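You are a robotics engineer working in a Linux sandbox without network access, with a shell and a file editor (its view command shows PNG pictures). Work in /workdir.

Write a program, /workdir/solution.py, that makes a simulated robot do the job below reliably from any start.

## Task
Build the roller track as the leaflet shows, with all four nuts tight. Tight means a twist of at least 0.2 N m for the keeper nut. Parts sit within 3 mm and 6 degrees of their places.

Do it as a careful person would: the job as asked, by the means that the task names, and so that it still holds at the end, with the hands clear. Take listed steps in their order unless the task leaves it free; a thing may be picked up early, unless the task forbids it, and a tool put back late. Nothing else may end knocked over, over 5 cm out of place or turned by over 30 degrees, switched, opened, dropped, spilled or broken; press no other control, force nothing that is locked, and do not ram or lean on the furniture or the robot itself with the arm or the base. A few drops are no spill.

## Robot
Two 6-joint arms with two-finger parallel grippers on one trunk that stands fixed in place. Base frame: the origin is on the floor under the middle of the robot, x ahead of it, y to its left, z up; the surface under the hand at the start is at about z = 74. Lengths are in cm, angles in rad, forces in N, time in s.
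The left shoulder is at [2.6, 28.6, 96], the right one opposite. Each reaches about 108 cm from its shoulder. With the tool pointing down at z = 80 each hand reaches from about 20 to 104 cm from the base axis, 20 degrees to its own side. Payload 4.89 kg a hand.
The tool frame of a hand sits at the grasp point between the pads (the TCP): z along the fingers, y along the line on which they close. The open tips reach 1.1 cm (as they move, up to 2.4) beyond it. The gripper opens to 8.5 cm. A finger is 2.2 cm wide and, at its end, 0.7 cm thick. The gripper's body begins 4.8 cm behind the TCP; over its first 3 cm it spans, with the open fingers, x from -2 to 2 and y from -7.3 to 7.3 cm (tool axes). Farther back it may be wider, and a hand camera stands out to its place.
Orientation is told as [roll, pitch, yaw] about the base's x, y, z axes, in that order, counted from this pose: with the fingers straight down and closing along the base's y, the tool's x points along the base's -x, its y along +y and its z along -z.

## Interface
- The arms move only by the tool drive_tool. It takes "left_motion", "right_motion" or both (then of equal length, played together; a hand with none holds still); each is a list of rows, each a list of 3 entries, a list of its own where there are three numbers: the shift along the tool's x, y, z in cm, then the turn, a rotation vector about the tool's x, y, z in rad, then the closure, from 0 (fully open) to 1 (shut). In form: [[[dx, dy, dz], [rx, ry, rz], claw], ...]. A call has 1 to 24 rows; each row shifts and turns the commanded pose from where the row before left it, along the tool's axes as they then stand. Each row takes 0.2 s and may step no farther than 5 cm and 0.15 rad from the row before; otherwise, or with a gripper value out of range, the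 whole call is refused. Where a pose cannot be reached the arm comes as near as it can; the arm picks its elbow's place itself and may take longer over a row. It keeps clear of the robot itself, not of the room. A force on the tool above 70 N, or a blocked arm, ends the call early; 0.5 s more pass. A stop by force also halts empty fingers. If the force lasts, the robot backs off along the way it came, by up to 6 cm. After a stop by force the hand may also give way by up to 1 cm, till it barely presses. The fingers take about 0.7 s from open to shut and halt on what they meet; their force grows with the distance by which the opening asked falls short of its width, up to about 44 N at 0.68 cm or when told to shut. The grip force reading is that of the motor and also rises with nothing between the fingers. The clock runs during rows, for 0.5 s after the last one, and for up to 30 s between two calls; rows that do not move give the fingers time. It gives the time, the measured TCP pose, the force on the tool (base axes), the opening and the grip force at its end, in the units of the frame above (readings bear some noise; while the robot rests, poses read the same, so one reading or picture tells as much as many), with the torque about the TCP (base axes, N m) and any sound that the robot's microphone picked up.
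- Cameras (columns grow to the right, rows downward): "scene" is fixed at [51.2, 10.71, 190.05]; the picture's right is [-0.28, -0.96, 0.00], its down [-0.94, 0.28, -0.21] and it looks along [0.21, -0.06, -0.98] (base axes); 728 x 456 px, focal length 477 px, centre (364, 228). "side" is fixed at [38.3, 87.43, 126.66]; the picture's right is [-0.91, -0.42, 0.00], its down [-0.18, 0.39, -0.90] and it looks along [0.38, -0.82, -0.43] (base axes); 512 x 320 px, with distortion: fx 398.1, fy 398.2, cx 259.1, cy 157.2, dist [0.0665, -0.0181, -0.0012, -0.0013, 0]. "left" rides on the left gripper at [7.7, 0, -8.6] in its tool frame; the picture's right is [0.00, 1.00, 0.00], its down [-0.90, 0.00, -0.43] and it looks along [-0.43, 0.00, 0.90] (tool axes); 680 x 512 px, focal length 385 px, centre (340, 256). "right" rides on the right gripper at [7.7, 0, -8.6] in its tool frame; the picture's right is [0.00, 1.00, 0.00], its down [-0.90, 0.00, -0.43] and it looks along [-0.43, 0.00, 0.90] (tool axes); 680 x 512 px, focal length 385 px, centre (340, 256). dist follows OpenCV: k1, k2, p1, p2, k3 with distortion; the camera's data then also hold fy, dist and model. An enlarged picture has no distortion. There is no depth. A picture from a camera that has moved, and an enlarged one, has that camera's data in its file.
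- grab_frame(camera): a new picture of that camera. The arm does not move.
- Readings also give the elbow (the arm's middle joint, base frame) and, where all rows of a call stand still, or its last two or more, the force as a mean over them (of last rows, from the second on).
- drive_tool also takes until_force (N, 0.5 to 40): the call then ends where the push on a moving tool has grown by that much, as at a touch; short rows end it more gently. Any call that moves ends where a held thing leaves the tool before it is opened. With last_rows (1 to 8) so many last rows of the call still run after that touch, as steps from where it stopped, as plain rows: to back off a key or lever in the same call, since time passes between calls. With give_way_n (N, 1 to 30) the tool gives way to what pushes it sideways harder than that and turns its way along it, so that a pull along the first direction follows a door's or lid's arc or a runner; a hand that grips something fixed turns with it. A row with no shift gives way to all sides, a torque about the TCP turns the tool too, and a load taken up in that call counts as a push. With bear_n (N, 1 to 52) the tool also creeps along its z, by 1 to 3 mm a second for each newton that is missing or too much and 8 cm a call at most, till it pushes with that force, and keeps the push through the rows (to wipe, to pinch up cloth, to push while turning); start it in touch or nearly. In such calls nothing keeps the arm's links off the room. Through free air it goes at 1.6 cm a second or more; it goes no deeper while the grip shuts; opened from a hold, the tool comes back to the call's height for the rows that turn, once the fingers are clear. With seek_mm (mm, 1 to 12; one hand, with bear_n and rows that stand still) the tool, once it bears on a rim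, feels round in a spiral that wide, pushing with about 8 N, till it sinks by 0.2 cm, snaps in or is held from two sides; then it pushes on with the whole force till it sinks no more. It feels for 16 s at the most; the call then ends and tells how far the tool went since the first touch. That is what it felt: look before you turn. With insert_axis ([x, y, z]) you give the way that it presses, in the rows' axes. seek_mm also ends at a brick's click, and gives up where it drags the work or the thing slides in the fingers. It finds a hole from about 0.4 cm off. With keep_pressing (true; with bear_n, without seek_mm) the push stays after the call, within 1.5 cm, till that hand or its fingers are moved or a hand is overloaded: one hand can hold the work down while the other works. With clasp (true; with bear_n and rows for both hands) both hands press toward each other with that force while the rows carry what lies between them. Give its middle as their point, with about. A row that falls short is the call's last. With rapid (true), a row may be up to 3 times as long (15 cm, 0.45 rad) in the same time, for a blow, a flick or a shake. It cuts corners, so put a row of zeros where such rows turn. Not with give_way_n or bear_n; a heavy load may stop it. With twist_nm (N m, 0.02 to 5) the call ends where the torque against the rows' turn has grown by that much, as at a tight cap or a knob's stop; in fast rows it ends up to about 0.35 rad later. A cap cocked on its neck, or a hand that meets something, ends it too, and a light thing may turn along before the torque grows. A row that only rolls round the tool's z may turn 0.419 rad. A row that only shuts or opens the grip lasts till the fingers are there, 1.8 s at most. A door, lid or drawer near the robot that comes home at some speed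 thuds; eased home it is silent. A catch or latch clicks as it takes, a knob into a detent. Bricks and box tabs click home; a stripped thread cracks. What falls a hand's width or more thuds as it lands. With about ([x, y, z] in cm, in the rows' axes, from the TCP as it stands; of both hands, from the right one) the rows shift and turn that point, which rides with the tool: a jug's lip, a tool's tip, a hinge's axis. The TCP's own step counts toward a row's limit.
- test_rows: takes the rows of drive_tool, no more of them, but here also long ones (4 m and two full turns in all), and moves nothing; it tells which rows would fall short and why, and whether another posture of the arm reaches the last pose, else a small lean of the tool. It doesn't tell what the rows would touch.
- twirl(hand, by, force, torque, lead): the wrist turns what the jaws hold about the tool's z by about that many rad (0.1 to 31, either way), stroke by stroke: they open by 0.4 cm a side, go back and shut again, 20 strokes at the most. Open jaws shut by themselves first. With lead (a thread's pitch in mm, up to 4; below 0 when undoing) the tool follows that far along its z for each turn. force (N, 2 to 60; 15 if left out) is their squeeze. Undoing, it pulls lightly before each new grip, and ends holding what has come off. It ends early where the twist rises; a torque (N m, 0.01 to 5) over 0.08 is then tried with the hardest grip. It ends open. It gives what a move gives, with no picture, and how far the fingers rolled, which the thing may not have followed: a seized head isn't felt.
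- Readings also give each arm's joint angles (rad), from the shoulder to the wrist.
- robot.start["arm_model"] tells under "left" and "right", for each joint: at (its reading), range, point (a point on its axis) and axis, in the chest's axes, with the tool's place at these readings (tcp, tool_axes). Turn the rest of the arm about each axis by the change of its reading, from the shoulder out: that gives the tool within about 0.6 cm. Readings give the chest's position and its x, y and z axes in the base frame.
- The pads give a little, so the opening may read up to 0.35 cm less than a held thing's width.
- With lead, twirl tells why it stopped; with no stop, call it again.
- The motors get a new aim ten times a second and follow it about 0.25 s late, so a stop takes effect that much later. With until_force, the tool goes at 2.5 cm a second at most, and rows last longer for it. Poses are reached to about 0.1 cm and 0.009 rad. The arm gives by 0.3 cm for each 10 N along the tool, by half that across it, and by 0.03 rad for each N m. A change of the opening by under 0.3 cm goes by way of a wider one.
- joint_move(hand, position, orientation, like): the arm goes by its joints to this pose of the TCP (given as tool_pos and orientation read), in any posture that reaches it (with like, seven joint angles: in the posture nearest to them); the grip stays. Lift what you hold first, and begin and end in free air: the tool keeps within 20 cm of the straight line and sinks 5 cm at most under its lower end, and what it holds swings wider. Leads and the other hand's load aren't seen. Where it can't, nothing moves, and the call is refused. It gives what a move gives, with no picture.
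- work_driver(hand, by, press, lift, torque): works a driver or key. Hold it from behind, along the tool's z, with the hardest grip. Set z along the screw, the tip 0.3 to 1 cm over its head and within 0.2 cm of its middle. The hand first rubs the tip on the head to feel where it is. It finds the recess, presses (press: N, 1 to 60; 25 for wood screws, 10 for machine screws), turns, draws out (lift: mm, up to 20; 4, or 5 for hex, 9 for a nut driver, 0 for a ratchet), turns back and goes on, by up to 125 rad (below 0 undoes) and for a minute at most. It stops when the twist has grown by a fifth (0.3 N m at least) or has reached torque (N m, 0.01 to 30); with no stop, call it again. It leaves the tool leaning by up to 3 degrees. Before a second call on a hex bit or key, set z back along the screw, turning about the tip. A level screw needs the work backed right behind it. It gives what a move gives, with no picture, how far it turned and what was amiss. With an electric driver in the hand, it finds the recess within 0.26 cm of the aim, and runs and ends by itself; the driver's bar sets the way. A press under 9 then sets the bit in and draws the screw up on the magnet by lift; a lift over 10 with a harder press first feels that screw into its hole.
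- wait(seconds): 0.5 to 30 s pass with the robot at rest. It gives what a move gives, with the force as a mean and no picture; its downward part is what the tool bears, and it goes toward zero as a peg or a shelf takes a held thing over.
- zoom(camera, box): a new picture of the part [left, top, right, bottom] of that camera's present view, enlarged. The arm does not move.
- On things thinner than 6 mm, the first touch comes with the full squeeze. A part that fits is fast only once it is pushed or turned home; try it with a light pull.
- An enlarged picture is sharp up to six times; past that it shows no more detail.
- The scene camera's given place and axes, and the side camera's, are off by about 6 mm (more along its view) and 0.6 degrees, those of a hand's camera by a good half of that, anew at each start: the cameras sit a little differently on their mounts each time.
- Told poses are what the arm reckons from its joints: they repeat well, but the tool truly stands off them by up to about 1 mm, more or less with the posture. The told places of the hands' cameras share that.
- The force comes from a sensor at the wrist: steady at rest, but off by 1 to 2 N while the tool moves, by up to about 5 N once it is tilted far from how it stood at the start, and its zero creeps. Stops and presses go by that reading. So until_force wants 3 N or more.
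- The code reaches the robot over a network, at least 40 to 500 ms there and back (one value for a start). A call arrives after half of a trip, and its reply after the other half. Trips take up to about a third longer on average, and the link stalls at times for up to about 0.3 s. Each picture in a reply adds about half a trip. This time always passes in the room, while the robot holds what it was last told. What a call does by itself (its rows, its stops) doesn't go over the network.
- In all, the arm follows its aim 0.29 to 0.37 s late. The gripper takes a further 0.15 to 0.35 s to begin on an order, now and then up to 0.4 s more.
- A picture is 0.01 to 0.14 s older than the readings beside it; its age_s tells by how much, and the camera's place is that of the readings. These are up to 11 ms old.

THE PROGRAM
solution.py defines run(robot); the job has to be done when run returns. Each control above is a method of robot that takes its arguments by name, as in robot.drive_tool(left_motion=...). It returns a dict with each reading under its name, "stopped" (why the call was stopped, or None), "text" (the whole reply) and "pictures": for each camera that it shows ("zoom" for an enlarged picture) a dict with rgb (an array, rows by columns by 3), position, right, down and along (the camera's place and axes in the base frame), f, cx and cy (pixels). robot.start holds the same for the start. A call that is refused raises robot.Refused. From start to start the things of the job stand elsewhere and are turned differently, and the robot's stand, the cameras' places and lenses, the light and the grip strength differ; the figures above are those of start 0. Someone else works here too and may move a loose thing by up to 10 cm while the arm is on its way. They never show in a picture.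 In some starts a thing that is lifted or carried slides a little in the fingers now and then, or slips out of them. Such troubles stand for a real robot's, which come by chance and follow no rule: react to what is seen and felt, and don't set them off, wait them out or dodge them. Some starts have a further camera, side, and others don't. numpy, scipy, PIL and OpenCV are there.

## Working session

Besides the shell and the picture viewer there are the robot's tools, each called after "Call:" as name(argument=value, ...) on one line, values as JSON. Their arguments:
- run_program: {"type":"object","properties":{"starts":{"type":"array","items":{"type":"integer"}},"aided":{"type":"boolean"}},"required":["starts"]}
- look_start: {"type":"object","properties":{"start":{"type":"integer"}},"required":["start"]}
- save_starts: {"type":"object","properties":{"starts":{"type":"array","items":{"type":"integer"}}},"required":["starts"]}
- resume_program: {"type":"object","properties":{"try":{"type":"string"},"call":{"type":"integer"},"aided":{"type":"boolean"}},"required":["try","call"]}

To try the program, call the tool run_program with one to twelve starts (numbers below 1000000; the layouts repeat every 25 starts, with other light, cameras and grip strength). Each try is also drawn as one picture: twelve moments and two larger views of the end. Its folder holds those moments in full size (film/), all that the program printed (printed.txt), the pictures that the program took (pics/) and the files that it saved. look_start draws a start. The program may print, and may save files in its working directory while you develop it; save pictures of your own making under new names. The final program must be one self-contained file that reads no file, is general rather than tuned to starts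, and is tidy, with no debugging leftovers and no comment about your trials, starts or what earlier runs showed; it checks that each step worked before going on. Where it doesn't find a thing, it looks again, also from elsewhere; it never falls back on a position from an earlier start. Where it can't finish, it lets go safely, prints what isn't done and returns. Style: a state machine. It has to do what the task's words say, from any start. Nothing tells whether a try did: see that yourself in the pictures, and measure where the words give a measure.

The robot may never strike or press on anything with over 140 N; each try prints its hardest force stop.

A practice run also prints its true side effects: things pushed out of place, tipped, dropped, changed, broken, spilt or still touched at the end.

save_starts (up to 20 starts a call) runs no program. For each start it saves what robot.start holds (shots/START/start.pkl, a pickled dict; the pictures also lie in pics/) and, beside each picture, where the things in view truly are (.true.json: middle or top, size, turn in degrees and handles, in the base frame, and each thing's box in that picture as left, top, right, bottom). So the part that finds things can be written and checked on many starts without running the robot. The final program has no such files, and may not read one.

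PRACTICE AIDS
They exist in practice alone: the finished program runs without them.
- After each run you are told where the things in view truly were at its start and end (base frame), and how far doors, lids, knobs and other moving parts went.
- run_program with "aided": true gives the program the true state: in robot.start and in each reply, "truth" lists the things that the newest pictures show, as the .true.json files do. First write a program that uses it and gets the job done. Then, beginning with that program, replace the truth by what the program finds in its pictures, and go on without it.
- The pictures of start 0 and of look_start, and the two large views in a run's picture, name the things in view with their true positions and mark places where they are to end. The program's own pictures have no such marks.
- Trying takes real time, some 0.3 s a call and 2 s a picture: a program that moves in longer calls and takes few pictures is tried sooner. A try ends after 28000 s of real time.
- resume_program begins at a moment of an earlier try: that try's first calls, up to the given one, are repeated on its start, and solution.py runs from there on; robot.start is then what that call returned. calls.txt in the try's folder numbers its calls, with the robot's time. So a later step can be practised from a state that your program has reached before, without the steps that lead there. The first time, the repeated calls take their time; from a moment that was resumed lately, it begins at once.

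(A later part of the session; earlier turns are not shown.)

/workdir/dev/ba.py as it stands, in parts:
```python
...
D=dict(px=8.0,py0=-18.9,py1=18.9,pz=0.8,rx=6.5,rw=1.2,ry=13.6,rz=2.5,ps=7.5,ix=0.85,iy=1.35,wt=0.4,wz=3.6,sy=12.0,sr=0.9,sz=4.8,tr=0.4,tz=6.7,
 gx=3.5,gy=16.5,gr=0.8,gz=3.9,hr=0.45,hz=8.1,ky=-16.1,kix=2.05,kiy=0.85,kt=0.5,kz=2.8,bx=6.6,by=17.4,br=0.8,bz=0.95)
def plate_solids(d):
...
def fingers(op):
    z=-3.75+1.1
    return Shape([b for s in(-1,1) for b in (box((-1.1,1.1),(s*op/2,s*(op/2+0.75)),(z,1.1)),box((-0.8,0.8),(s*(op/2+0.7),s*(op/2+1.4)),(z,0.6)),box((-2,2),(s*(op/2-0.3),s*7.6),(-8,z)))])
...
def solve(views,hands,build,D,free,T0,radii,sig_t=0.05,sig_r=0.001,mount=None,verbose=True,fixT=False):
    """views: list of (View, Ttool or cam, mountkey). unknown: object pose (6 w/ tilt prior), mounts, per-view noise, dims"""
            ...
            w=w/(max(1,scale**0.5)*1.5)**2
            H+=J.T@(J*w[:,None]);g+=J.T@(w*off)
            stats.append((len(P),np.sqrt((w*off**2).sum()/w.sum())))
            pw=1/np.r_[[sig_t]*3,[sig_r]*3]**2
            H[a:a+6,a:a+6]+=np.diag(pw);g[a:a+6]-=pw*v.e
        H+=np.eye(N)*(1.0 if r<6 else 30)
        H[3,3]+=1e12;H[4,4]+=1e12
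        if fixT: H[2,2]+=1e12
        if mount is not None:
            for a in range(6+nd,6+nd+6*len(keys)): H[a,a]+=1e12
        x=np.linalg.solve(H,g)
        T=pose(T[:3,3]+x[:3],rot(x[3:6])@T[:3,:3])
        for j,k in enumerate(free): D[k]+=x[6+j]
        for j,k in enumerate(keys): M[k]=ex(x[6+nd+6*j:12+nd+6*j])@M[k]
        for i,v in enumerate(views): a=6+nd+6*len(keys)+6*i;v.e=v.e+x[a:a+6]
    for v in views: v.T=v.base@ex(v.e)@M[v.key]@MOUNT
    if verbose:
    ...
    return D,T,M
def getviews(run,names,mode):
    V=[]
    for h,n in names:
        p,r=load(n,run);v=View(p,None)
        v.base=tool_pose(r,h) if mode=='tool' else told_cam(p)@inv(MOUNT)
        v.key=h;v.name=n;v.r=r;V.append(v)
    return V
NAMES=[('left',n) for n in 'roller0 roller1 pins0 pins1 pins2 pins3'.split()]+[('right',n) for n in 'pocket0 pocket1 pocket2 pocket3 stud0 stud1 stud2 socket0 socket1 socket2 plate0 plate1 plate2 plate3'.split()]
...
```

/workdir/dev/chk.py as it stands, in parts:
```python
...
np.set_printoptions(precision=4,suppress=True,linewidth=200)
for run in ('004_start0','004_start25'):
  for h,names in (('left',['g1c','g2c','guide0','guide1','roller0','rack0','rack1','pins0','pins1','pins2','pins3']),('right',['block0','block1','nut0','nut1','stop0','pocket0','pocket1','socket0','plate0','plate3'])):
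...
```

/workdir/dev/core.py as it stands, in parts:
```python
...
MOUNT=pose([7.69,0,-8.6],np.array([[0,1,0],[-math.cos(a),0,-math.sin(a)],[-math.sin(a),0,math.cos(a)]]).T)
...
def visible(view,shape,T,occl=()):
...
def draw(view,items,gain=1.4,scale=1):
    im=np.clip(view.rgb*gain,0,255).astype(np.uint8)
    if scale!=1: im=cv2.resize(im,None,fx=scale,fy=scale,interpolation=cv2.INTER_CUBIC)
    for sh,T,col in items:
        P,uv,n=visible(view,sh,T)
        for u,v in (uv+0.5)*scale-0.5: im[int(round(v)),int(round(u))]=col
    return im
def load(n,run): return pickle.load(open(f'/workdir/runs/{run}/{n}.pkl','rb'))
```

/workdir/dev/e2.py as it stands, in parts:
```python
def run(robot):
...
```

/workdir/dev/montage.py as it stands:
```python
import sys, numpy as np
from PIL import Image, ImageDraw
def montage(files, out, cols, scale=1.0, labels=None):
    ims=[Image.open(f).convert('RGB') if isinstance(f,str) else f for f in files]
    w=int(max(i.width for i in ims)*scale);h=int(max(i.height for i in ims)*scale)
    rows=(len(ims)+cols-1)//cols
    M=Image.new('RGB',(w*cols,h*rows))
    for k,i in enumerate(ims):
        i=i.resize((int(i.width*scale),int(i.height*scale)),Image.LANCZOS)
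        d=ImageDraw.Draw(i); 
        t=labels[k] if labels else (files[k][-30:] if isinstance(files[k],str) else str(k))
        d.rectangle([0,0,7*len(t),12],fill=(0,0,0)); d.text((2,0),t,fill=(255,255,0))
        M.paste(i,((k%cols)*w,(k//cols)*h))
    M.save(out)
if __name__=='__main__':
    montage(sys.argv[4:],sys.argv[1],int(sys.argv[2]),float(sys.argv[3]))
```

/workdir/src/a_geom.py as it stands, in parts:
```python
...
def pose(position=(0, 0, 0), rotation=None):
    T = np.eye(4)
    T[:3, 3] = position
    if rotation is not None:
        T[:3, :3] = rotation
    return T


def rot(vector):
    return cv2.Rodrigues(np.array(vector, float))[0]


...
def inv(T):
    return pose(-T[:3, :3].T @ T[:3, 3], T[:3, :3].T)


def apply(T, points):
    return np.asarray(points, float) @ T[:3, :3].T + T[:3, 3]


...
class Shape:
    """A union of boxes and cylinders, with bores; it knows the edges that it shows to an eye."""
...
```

View /workdir/dev/m1.png

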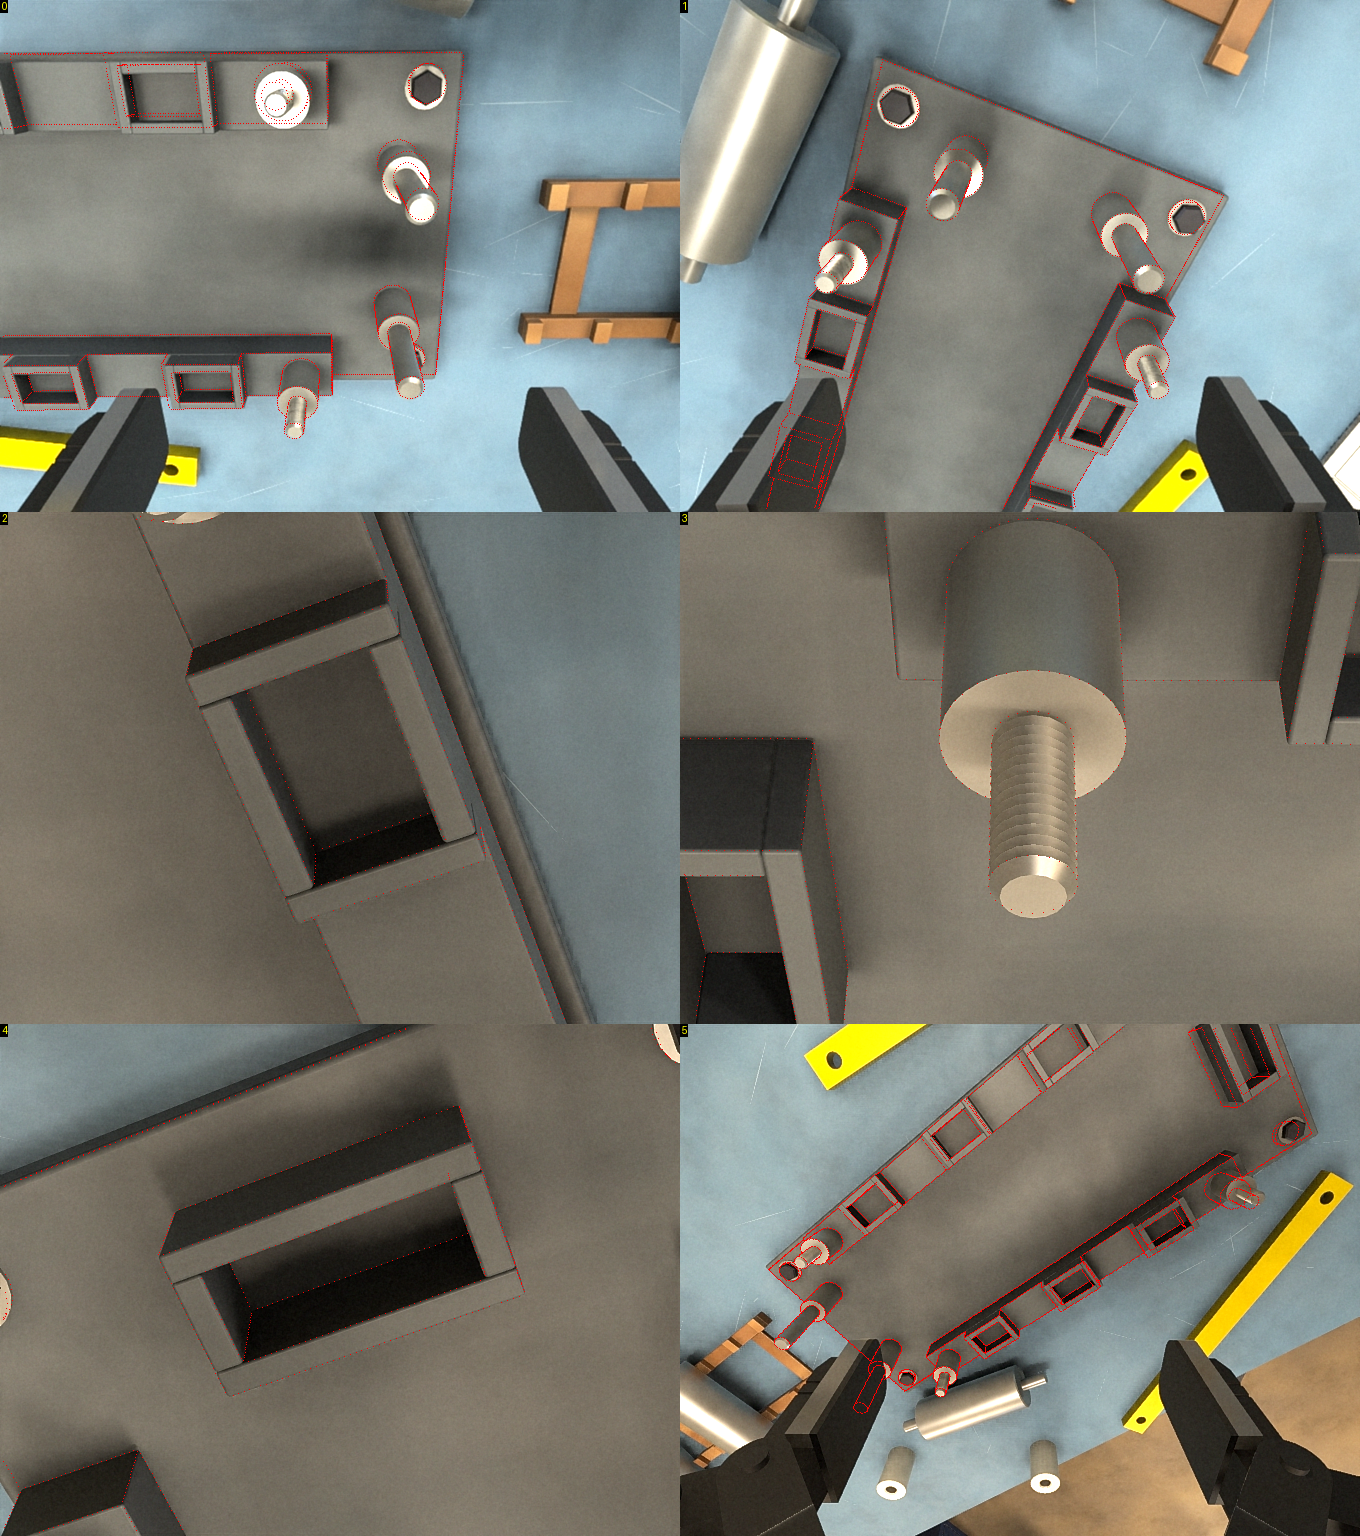

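```bash
cd /workdir; cat > dev/ba2.py <<'EOF'
from ba import *
mode=sys.argv[1]
V=[]
for run in('004_start0','004_start25'):
    vs=getviews(run,NAMES,mode)
    for v in vs: v.key=v.key+run[-2:]
    V+=vs
D.update(px=8.3,py0=-19,py1=19,pz=0.8,rw=1.25,ry=13.5,rz=2.6,ps=7.4,wz=3.6,sz=4.85,tz=6.7,gx=3.45,gr=0.9,gz=3.85,hr=0.5,hz=8.0,ky=-16.2,kix=2.06,kiy=0.86,ix=0.86,iy=1.36,bx=6.8,by=17.5,br=0.8,bz=0.95)
D1,T,M=solve(V,None,plate_solids,D,[],pose([85,0,74]),[14,12,10,8,8,6,6,4,4,3],0.05,0.001,verbose=False,fixT=True)
D1,T,M=solve(V,None,plate_solids,D,[k for k in D if k!='sy'],T,[6,5,4,4,3,3,2,2,2,1.5,1.5,1.5],fixT=True,mount=None) if 0 else (D1,T,M)
for v in V: v.base0=v.base
import ba
def solve2(*a,**k): return solve(*a,**k)
# continue with mounts as starting values
src=open('/workdir/dev/ba.py').read().split("def getviews")[0].replace("if mount is not None:","if False:")
ns={};exec(src,ns)
D1,T,M=ns['solve'](V,None,plate_solids,D,[k for k in D if k!='sy'],T,[5,4,4,3,3,2,2,2,1.5,1.5,1.5],fixT=True,mount=M)
print({k:float(round(v,3)) for k,v in D1.items()})
E=np.array([v.e for v in V]);print('rms',np.sqrt((E**2).mean(0))*[1,1,1,57.3,57.3,57.3])
for v in V:
    d=v.base@pose(v.e[:3],rot(v.e[3:])); print(v.key,v.name,'base-frame err',d[:3,3]-v.base[:3,3])
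pickle.dump((D1,T,M),open(f'/workdir/dev/ba_{mode}.pkl','wb'))
sh=Shape(plate_solids(D1),0.1)
montage([Image.fromarray(draw(v,[(sh,T,(255,0,0))])) for v in V[:20] if v.name in('pins0','pins2','pocket1','roller0','socket1','plate3')],f'/workdir/dev/m_{mode}.png',2,1)
EOF
cd dev; export OMP_NUM_THREADS=1 OPENBLAS_NUM_THREADS=1; (python3 ba2.py tool > o1.txt &  python3 ba2.py cam > o2.txt; wait); grep -v -E '^(roller|pins|pocket|stud|socket|plate|\{.px.: np)' o1.txt; grep -v -E '^(roller|pins|pocket|stud|socket|plate|\{.px.: np)' o2.txt
```

```text
T [85.015  0.024 74.   ] [ 0.    -0.     0.002]
left25 [ 0.01   0.228 -0.207] [ 0.099 -0.015 -0.194]
leftt0 [ 0.158 -0.004  0.078] [0.017 0.251 0.105]
right25 [-0.049 -0.001 -0.149] [ 0.34   0.075 -0.059]
rightt0 [-0.136 -0.044 -0.023] [ 0.125 -0.386 -0.2  ]
{'px': 8.176, 'py0': -19.082, 'py1': 19.049, 'pz': 0.836, 'rx': 6.503, 'rw': 1.259, 'ry': 13.506, 'rz': 2.63, 'ps': 7.418, 'ix': 0.868, 'iy': 1.372, 'wt': 0.392, 'wz': 3.623, 'sy': 12.0, 'sr': 0.915, 'sz': 4.886, 'tr': 0.404, 'tz': 6.725, 'gx': 3.453, 'gy': 16.564, 'gr': 0.919, 'gz': 3.871, 'hr': 0.501, 'hz': 8.019, 'ky': -16.26, 'kix': 2.086, 'kiy': 0.862, 'kt': 0.493, 'kz': 2.832, 'bx': 6.777, 'by': 17.507, 'br': 0.772, 'bz': 1.058}
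rms [0.083 0.075 0.069 0.027 0.03  0.02 ]
leftt0 roller0 base-frame err [ 0.081  0.    -0.018]
leftt0 roller1 base-frame err [ 0.034 -0.002 -0.013]
leftt0 pins0 base-frame err [ 0.189  0.008 -0.021]
leftt0 pins1 base-frame err [-0.073  0.012  0.067]
leftt0 pins2 base-frame err [-0.018  0.138 -0.013]
leftt0 pins3 base-frame err [ 0.022  0.14  -0.001]
rightt0 pocket0 base-frame err [ 0.002  0.07  -0.018]
rightt0 pocket1 base-frame err [-0.01  -0.127 -0.037]
rightt0 pocket2 base-frame err [-0.089  0.007 -0.005]
rightt0 pocket3 base-frame err [-0.028  0.039 -0.057]
rightt0 stud0 base-frame err [ 0.038 -0.039  0.004]
rightt0 stud1 base-frame err [ 0.016  0.093 -0.047]
rightt0 stud2 base-frame err [ 0.026 -0.028  0.008]
rightt0 socket0 base-frame err [ 0.094 -0.087 -0.059]
rightt0 socket1 base-frame err [ 0.089  0.012 -0.015]
rightt0 socket2 base-frame err [ 0.003 -0.075  0.075]
rightt0 plate0 base-frame err [ 0.051 -0.004 -0.145]
rightt0 plate1 base-frame err [-0.192 -0.11   0.054]
rightt0 plate2 base-frame err [0.071 0.107 0.13 ]
rightt0 plate3 base-frame err [ 0.001 -0.09   0.131]
left25 roller0 base-frame err [-0.126 -0.021 -0.083]
left25 roller1 base-frame err [-0.16   0.073  0.003]
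left25 pins0 base-frame err [ 0.078 -0.013  0.031]
left25 pins1 base-frame err [0.087 0.083 0.057]
left25 pins2 base-frame err [-0.029 -0.004 -0.029]
left25 pins3 base-frame err [-0.054  0.076  0.019]
right25 pocket0 base-frame err [-0.042  0.095 -0.045]
right25 pocket1 base-frame err [-0.085  0.004 -0.046]
right25 pocket2 base-frame err [ 0.028 -0.064 -0.013]
right25 pocket3 base-frame err [-0.067  0.084 -0.109]
right25 stud0 base-frame err [-0.023 -0.033 -0.014]
right25 stud1 base-frame err [-0.147 -0.041 -0.05 ]
right25 stud2 base-frame err [ 0.03  -0.02  -0.016]
right25 socket0 base-frame err [ 0.044  0.035 -0.017]
right25 socket1 base-frame err [-0.065 -0.088 -0.138]
right25 socket2 base-frame err [ 0.101 -0.15   0.075]
right25 plate0 base-frame err [ 0.05  -0.141  0.132]
right25 plate1 base-frame err [-0.004  0.045  0.036]
right25 plate2 base-frame err [-0.081 -0.108  0.119]
right25 plate3 base-frame err [0.159 0.122 0.116]
T [85.013  0.07  74.   ] [-0.    -0.     0.001]
left25 [ 0.018  0.161 -0.228] [ 0.03   0.057 -0.048]
leftt0 [0.1   0.011 0.004] [0.206 0.392 0.043]
right25 [-0.041  0.005 -0.126] [0.358 0.113 0.039]
rightt0 [-0.122 -0.036 -0.033] [ 0.157 -0.449 -0.206]
{'px': 8.176, 'py0': -19.085, 'py1': 19.056, 'pz': 0.844, 'rx': 6.502, 'rw': 1.258, 'ry': 13.511, 'rz': 2.635, 'ps': 7.421, 'ix': 0.867, 'iy': 1.373, 'wt': 0.392, 'wz': 3.628, 'sy': 12.0, 'sr': 0.915, 'sz': 4.887, 'tr': 0.404, 'tz': 6.726, 'gx': 3.454, 'gy': 16.566, 'gr': 0.917, 'gz': 3.876, 'hr': 0.502, 'hz': 8.023, 'ky': -16.262, 'kix': 2.086, 'kiy': 0.862, 'kt': 0.491, 'kz': 2.839, 'bx': 6.8, 'by': 17.536, 'br': 0.774, 'bz': 1.0}
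rms [0.074 0.08  0.066 0.028 0.024 0.02 ]
leftt0 roller0 base-frame err [0.169 0.008 0.068]
leftt0 roller1 base-frame err [0.012 0.127 0.032]
leftt0 pins0 base-frame err [ 0.078  0.035 -0.03 ]
leftt0 pins1 base-frame err [-0.119 -0.043  0.034]
leftt0 pins2 base-frame err [-0.145  0.135 -0.067]
leftt0 pins3 base-frame err [-0.023  0.113 -0.037]
rightt0 pocket0 base-frame err [-0.024  0.067 -0.028]
rightt0 pocket1 base-frame err [-0.008 -0.133 -0.052]
rightt0 pocket2 base-frame err [-0.086  0.021 -0.033]
rightt0 pocket3 base-frame err [-0.033  0.061 -0.062]
rightt0 stud0 base-frame err [-0.007 -0.013 -0.002]
rightt0 stud1 base-frame err [-0.019  0.079 -0.045]
rightt0 stud2 base-frame err [ 0.01  -0.004  0.014]
rightt0 socket0 base-frame err [ 0.073 -0.051 -0.029]
rightt0 socket1 base-frame err [ 0.072  0.007 -0.029]
rightt0 socket2 base-frame err [ 0.003 -0.052  0.075]
rightt0 plate0 base-frame err [ 0.048 -0.003 -0.114]
rightt0 plate1 base-frame err [ 0.064 -0.109  0.121]
rightt0 plate2 base-frame err [0.069 0.118 0.109]
rightt0 plate3 base-frame err [-0.007 -0.095  0.091]
left25 roller0 base-frame err [-0.091 -0.081 -0.058]
left25 roller1 base-frame err [-0.158 -0.031 -0.002]
left25 pins0 base-frame err [ 0.07  -0.038 -0.012]
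left25 pins1 base-frame err [ 0.052 -0.007  0.048]
left25 pins2 base-frame err [ 0.036 -0.064  0.003]
left25 pins3 base-frame err [ 0.008 -0.067  0.02 ]
right25 pocket0 base-frame err [-0.027  0.076 -0.037]
right25 pocket1 base-frame err [-0.102 -0.    -0.037]
right25 pocket2 base-frame err [-0.09  -0.039  0.014]
right25 pocket3 base-frame err [-0.03   0.109 -0.102]
right25 stud0 base-frame err [-0.012  0.105 -0.059]
right25 stud1 base-frame err [-0.099 -0.02  -0.037]
right25 stud2 base-frame err [ 0.03  -0.012 -0.037]
right25 socket0 base-frame err [ 0.063  0.02  -0.017]
right25 socket1 base-frame err [-0.028 -0.08  -0.135]
right25 socket2 base-frame err [ 0.09  -0.105  0.061]
right25 plate0 base-frame err [ 0.102 -0.104  0.152]
right25 plate1 base-frame err [-0.027  0.032  0.035]
right25 plate2 base-frame err [-0.098 -0.098  0.106]
right25 plate3 base-frame err [0.185 0.137 0.108]
```

View /workdir/dev/m_cam.png

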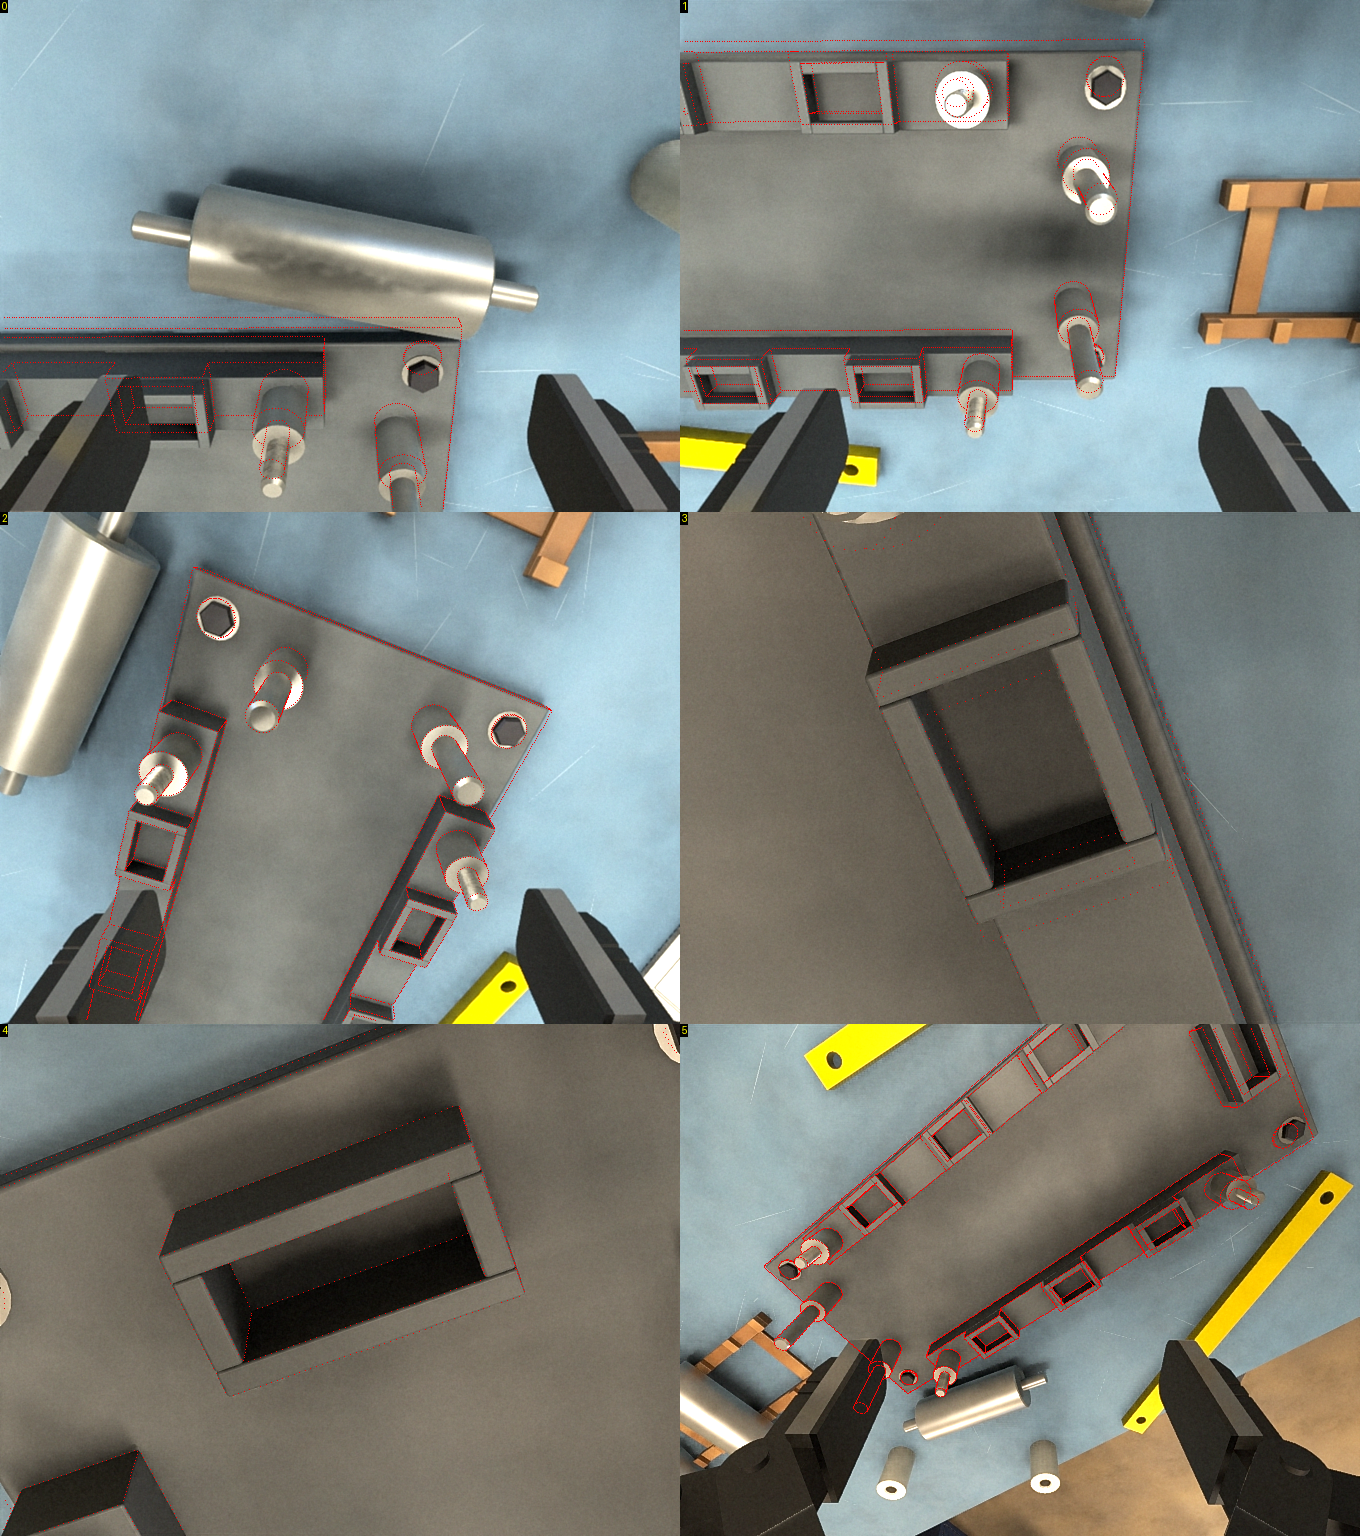

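```bash
cd /workdir; cat >> dev/core.py <<'EOF'
def tensor(view,level):
    c=view.__dict__.setdefault('_t',{})
    if level not in c:
        F=view.feat
        for i in range(level): F=cv2.pyrDown(F)
        gx=cv2.Sobel(F,-1,1,0,scale=1/8);gy=cv2.Sobel(F,-1,0,1,scale=1/8)
        c[level]=np.stack([(gx*gx).sum(2),(gx*gy).sum(2),(gy*gy).sum(2)],2)
    return c[level]
def best_shift(view,uv,n,R):
    level=max(0,int(math.ceil(math.log2(R/14))));k=2**level
    S=tensor(view,level); m=int(R/k)+1
    sh=np.stack(np.meshgrid(np.arange(-m,m+1),np.arange(-m,m+1)),-1).reshape(-1,2)
    i=np.linspace(0,len(uv)-1,min(len(uv),600)).astype(int);uv=uv[i];n=n[i]
    s=cv2.remap(S,(uv[:,None]/k+sh[None]).astype(np.float32),None,cv2.INTER_LINEAR)
    a=s[...,0]*n[:,:1]**2+2*s[...,1]*n[:,:1]*n[:,1:]+s[...,2]*n[:,1:]**2
    b=s[...,0]+s[...,2]-a
    g=np.sqrt(np.maximum(a,0))-np.sqrt(np.maximum(b,0))
    sc=(g/(abs(g)+0.06)).mean(0)
    return sh[sc.argmax()]*k,sc.max()
EOF
cat > dev/ba3.py <<'EOF'
from ba import *
mode=sys.argv[1]
V=[]
for run in('004_start0','004_start25'):
    vs=getviews(run,NAMES,mode)
    for v in vs: v.key=v.key+run[-2:]
    V+=vs
D.update(px=8.2,py0=-19,py1=19,pz=0.8,rw=1.25,ry=13.5,rz=2.6,ps=7.4,wz=3.6,sz=4.85,tz=6.7,gx=3.45,gr=0.9,gz=3.85,hr=0.5,hz=8.0,ky=-16.2,kix=2.06,kiy=0.86,ix=0.86,iy=1.36,bx=6.8,by=17.5,br=0.78,bz=1.0)
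T=pose([85,0,74]);sh=Shape(plate_solids(D),0.15)
src=open('/workdir/dev/ba.py').read().split("def getviews")[0].replace("if mount is not None:","if False:")
ns={};exec(src,ns)
for v in V:
    v.T=v.base@MOUNT
    P,uv,n=visible(v,sh,T,[(fingers(8.53),v.base)])
    z=np.median(apply(inv(v.T)@T,P)[:,2])
    s,sc=best_shift(v,uv,n,v.f*0.9/z)
    d=-MOUNT[:3,:2]@s*z/v.f
    v.e=np.r_[d,0,0,0]; print(v.key,v.name,d,sc)
# per-view free fit
for v in V:
    ns['solve']([v],None,plate_solids,D,[],T,[0],verbose=False) if 0 else None
M={}
for k in set(v.key for v in V):
    m=np.median([v.e for v in V if v.key==k],0);M[k]=pose(m[:3])
    for v in V:
        if v.key==k: v.e=v.e-m
D1,T,M=ns['solve'](V,None,plate_solids,D,[],T,[6,5,4,4,3,3],0.15,0.002,fixT=True,mount=M,verbose=False)
D1,T,M=ns['solve'](V,None,plate_solids,D,[k for k in D if k!='sy'],T,[4,3,3,2,2,2,1.5,1.5,1.5],0.05,0.001,fixT=True,mount=M)
print({k:float(round(v,3)) for k,v in D1.items()})
E=np.array([v.e for v in V]);print('rms',np.sqrt((E**2).mean(0))*[1,1,1,57.3,57.3,57.3])
for v in V:
    d=v.base@pose(v.e[:3],rot(v.e[3:])); print(v.key,v.name,'base-frame err',d[:3,3]-v.base[:3,3],v.base[:3,:3]@v.e[3:]*57.3)
pickle.dump((D1,T,M),open(f'/workdir/dev/ba_{mode}.pkl','wb'))
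sh=Shape(plate_solids(D1),0.1)
montage([Image.fromarray(draw(v,[(sh,T,(255,0,0))])) for v in V[:20] if v.name in('pins0','pins2','pocket1','roller0','socket1','plate3')],f'/workdir/dev/m_{mode}.png',2,1)
EOF
cd dev; export OMP_NUM_THREADS=1 OPENBLAS_NUM_THREADS=1; (python3 ba3.py tool > o1.txt &  python3 ba3.py cam > o2.txt; wait); tail -n +41 o1.txt | grep -v -E '^(roller|pins|pocket|stud|socket|plate|\{.px.: np)' ; tail -n +41 o2.txt | grep -v -E '^(roller|pins|pocket|stud|socket|plate|\{.px.: np)' 
```

```text
T [85.034 -0.004 74.   ] [-0.     0.     0.001]
left25 [-0.035  0.213 -0.201] [ 0.111 -0.001 -0.157]
leftt0 [0.242 0.023 0.078] [-0.002  0.358  0.168]
right25 [-0.092 -0.427 -0.123] [ 0.179 -0.027 -0.052]
rightt0 [-0.198 -0.062 -0.043] [ 0.145 -0.425 -0.168]
{'px': 8.113, 'py0': -19.069, 'py1': 19.029, 'pz': 0.871, 'rx': 6.49, 'rw': 1.253, 'ry': 13.505, 'rz': 2.673, 'ps': 7.431, 'ix': 0.865, 'iy': 1.37, 'wt': 0.391, 'wz': 3.662, 'sy': 12.0, 'sr': 0.913, 'sz': 4.923, 'tr': 0.402, 'tz': 6.758, 'gx': 3.447, 'gy': 16.558, 'gr': 0.916, 'gz': 3.906, 'hr': 0.499, 'hz': 8.044, 'ky': -16.249, 'kix': 2.078, 'kiy': 0.859, 'kt': 0.49, 'kz': 2.866, 'bx': 6.799, 'by': 17.528, 'br': 0.757, 'bz': 1.048}
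rms [0.055 0.068 0.061 0.029 0.019 0.022]
leftt0 roller0 base-frame err [-0.073 -0.032 -0.084] [-0.021  0.026  0.014]
leftt0 roller1 base-frame err [-0.096  0.046 -0.019] [ 0.029  0.038 -0.013]
leftt0 pins0 base-frame err [ 0.028 -0.026  0.021] [-0.027 -0.006 -0.038]
leftt0 pins1 base-frame err [0.046 0.054 0.066] [0.029 0.012 0.01 ]
leftt0 pins2 base-frame err [0.021 0.001 0.008] [-0.011  0.003  0.018]
leftt0 pins3 base-frame err [-0.04   0.049  0.007] [0.016 0.013 0.008]
rightt0 pocket0 base-frame err [-0.013  0.055 -0.047] [ 0.02   0.    -0.019]
rightt0 pocket1 base-frame err [-0.031  0.072  0.001] [ 0.013 -0.019 -0.014]
rightt0 pocket2 base-frame err [-0.062  0.028 -0.019] [ 0.014 -0.019  0.006]
rightt0 pocket3 base-frame err [-0.063  0.028 -0.047] [ 0.012 -0.005 -0.011]
rightt0 stud0 base-frame err [ 0.022 -0.038 -0.04 ] [-0.    -0.016  0.009]
rightt0 stud1 base-frame err [ 0.005  0.03  -0.062] [ 0.    -0.045 -0.046]
rightt0 stud2 base-frame err [ 0.029 -0.032 -0.031] [0.009 0.017 0.02 ]
rightt0 socket0 base-frame err [ 0.057 -0.083 -0.088] [-0.017  0.009  0.008]
rightt0 socket1 base-frame err [ 0.064 -0.03  -0.068] [ 0.    -0.009 -0.016]
rightt0 socket2 base-frame err [ 0.011 -0.045  0.041] [-0.034  0.002 -0.   ]
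rightt0 plate0 base-frame err [0.046 0.1   0.107] [ 0.045 -0.01   0.025]
rightt0 plate1 base-frame err [ 0.086 -0.159  0.101] [-0.059 -0.036  0.043]
rightt0 plate2 base-frame err [0.053 0.111 0.1  ] [0.018 0.002 0.016]
rightt0 plate3 base-frame err [ 0.045 -0.143  0.085] [-0.05  -0.022 -0.019]
left25 roller0 base-frame err [-0.082 -0.029 -0.087] [ 0.004  0.01  -0.022]
left25 roller1 base-frame err [-0.125  0.044 -0.013] [0.009 0.025 0.048]
left25 pins0 base-frame err [ 0.08  -0.026  0.039] [-0.047 -0.027 -0.007]
left25 pins1 base-frame err [0.086 0.045 0.051] [ 0.021 -0.024 -0.038]
left25 pins2 base-frame err [ 0.004 -0.    -0.016] [0.015 0.005 0.034]
left25 pins3 base-frame err [0.005 0.056 0.026] [ 0.002 -0.033 -0.015]
right25 pocket0 base-frame err [-0.051  0.064 -0.036] [0.011 0.013 0.014]
right25 pocket1 base-frame err [-0.026  0.073 -0.013] [ 0.008 -0.016 -0.01 ]
right25 pocket2 base-frame err [-0.081  0.056 -0.046] [ 0.016 -0.009  0.027]
right25 pocket3 base-frame err [-0.082  0.037 -0.064] [ 0.012 -0.004 -0.001]
right25 stud0 base-frame err [-0.033 -0.023 -0.03 ] [ 0.001  0.017 -0.005]
right25 stud1 base-frame err [-0.05   0.03  -0.031] [0.002 0.005 0.003]
right25 stud2 base-frame err [ 0.   -0.04 -0.02] [0.017 0.002 0.046]
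right25 socket0 base-frame err [ 0.02  -0.075 -0.024] [-0.012  0.012 -0.004]
right25 socket1 base-frame err [ 0.056 -0.018 -0.075] [ 0.008 -0.007 -0.015]
right25 socket2 base-frame err [ 0.    -0.018  0.023] [-0.038 -0.005 -0.016]
right25 plate0 base-frame err [-0.005  0.094  0.09 ] [ 0.028  0.025 -0.015]
right25 plate1 base-frame err [0.092 0.047 0.029] [-0.033 -0.033 -0.001]
right25 plate2 base-frame err [ 0.042 -0.158  0.137] [-0.089  0.001  0.027]
right25 plate3 base-frame err [ 0.014 -0.144  0.085] [-0.057  0.01  -0.043]
T [85.037  0.051 74.   ] [-0.     0.    -0.002]
left25 [-0.038  0.157 -0.224] [0.049 0.056 0.085]
leftt0 [0.291 0.014 0.061] [-0.031  0.369  0.246]
right25 [-0.07  -0.409 -0.105] [0.115 0.018 0.123]
rightt0 [-0.168 -0.036 -0.053] [ 0.135 -0.445 -0.095]
{'px': 8.113, 'py0': -19.063, 'py1': 19.04, 'pz': 0.873, 'rx': 6.491, 'rw': 1.252, 'ry': 13.507, 'rz': 2.675, 'ps': 7.431, 'ix': 0.865, 'iy': 1.37, 'wt': 0.391, 'wz': 3.664, 'sy': 12.0, 'sr': 0.913, 'sz': 4.923, 'tr': 0.402, 'tz': 6.756, 'gx': 3.448, 'gy': 16.56, 'gr': 0.916, 'gz': 3.907, 'hr': 0.499, 'hz': 8.043, 'ky': -16.248, 'kix': 2.078, 'kiy': 0.859, 'kt': 0.49, 'kz': 2.869, 'bx': 6.805, 'by': 17.536, 'br': 0.754, 'bz': 1.041}
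rms [0.06  0.072 0.054 0.022 0.019 0.014]
leftt0 roller0 base-frame err [-0.099 -0.016 -0.054] [-0.001  0.021  0.006]
leftt0 roller1 base-frame err [-0.184  0.047 -0.013] [0.029 0.046 0.007]
leftt0 pins0 base-frame err [ 0.011 -0.039  0.007] [-0.027 -0.012 -0.016]
leftt0 pins1 base-frame err [-0.014  0.031  0.042] [ 0.019  0.015 -0.006]
leftt0 pins2 base-frame err [-0.055 -0.074 -0.004] [-0.042  0.022  0.015]
leftt0 pins3 base-frame err [-0.12  -0.027  0.022] [ 0.026 -0.004 -0.005]
rightt0 pocket0 base-frame err [-0.028  0.048 -0.059] [ 0.017  0.003 -0.013]
rightt0 pocket1 base-frame err [-0.008  0.095 -0.01 ] [ 0.015 -0.029 -0.017]
rightt0 pocket2 base-frame err [-0.084  0.036 -0.04 ] [ 0.018 -0.015 -0.001]
rightt0 pocket3 base-frame err [-0.058  0.051 -0.053] [ 0.019 -0.007 -0.028]
rightt0 stud0 base-frame err [-0.021 -0.019 -0.039] [ 0.008  0.005 -0.004]
rightt0 stud1 base-frame err [-0.018  0.044 -0.056] [-0.002 -0.04  -0.028]
rightt0 stud2 base-frame err [ 0.01  -0.016 -0.015] [0.01  0.011 0.005]
rightt0 socket0 base-frame err [ 0.036 -0.06  -0.06 ] [0.    0.008 0.016]
rightt0 socket1 base-frame err [ 0.055 -0.021 -0.067] [ 0.001 -0.009 -0.008]
rightt0 socket2 base-frame err [-0.023 -0.037  0.038] [-0.026  0.    -0.021]
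rightt0 plate0 base-frame err [0.079 0.08  0.135] [ 0.029 -0.037  0.026]
rightt0 plate1 base-frame err [ 0.087 -0.146  0.097] [-0.044 -0.037  0.019]
rightt0 plate2 base-frame err [0.064 0.09  0.077] [0.026 0.001 0.012]
rightt0 plate3 base-frame err [ 0.047 -0.115  0.074] [-0.036 -0.045  0.038]
left25 roller0 base-frame err [-0.042 -0.072 -0.061] [-0.017  0.002 -0.011]
left25 roller1 base-frame err [-0.097 -0.05  -0.022] [ 0.019  0.019 -0.011]
left25 pins0 base-frame err [ 0.084 -0.052 -0.006] [ 0.015  0.013 -0.011]
left25 pins1 base-frame err [ 0.075 -0.054  0.044] [ 0.001 -0.012  0.002]
left25 pins2 base-frame err [ 0.082 -0.043  0.016] [-0.016  0.01   0.013]
left25 pins3 base-frame err [ 0.094 -0.061  0.03 ] [ 0.006 -0.005  0.019]
right25 pocket0 base-frame err [-0.038  0.041 -0.022] [ 0.014  0.013 -0.011]
right25 pocket1 base-frame err [0.007 0.087 0.004] [ 0.01  -0.023 -0.003]
right25 pocket2 base-frame err [-0.108  0.079 -0.03 ] [ 0.025  0.006 -0.002]
right25 pocket3 base-frame err [-0.046  0.071 -0.051] [ 0.021 -0.013 -0.008]
right25 stud0 base-frame err [-0.039 -0.004 -0.041] [0.009 0.025 0.005]
right25 stud1 base-frame err [ 0.015  0.068 -0.016] [ 0.016 -0.02  -0.001]
right25 stud2 base-frame err [ 0.003 -0.037 -0.036] [-0.004  0.022  0.008]
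right25 socket0 base-frame err [ 0.029 -0.103 -0.024] [-0.021  0.008 -0.006]
right25 socket1 base-frame err [ 0.102  0.002 -0.078] [ 0.011 -0.018 -0.001]
right25 socket2 base-frame err [-0.046  0.019  0.004] [-0.025  0.008 -0.008]
right25 plate0 base-frame err [0.062 0.107 0.11 ] [ 0.026 -0.018  0.002]
right25 plate1 base-frame err [0.104 0.035 0.029] [-0.005 -0.036  0.011]
right25 plate2 base-frame err [0.026 0.109 0.089] [ 0.024  0.018 -0.014]
right25 plate3 base-frame err [ 0.054 -0.092  0.075] [-0.027  0.006  0.02 ]
```

```bash
cd /workdir/dev; cat > pv.py <<'EOF'
from ba import *
D1,T,M=pickle.load(open('ba_cam.pkl','rb'))
V=getviews('004_start0',[('right','plate0'),('right','plate3'),('right','plate1')],'cam')
sh=Shape(plate_solids(D1),0.15)
ims=[]
for v in V:
    v.T=v.base@M['rightt0']@MOUNT
    im=draw(v,[(sh,T,(255,0,0))],1.6,2)
    P,uv,n=visible(v,sh,T);lo=np.maximum(uv.min(0)*2-20,0).astype(int);hi=(uv.max(0)*2+20).astype(int)
    ims.append(Image.fromarray(im[lo[1]:hi[1],lo[0]:hi[0]]))
montage(ims[:2],'m1.png',1,1)
EOF
python3 pv.py
```

```text
(no output)
```

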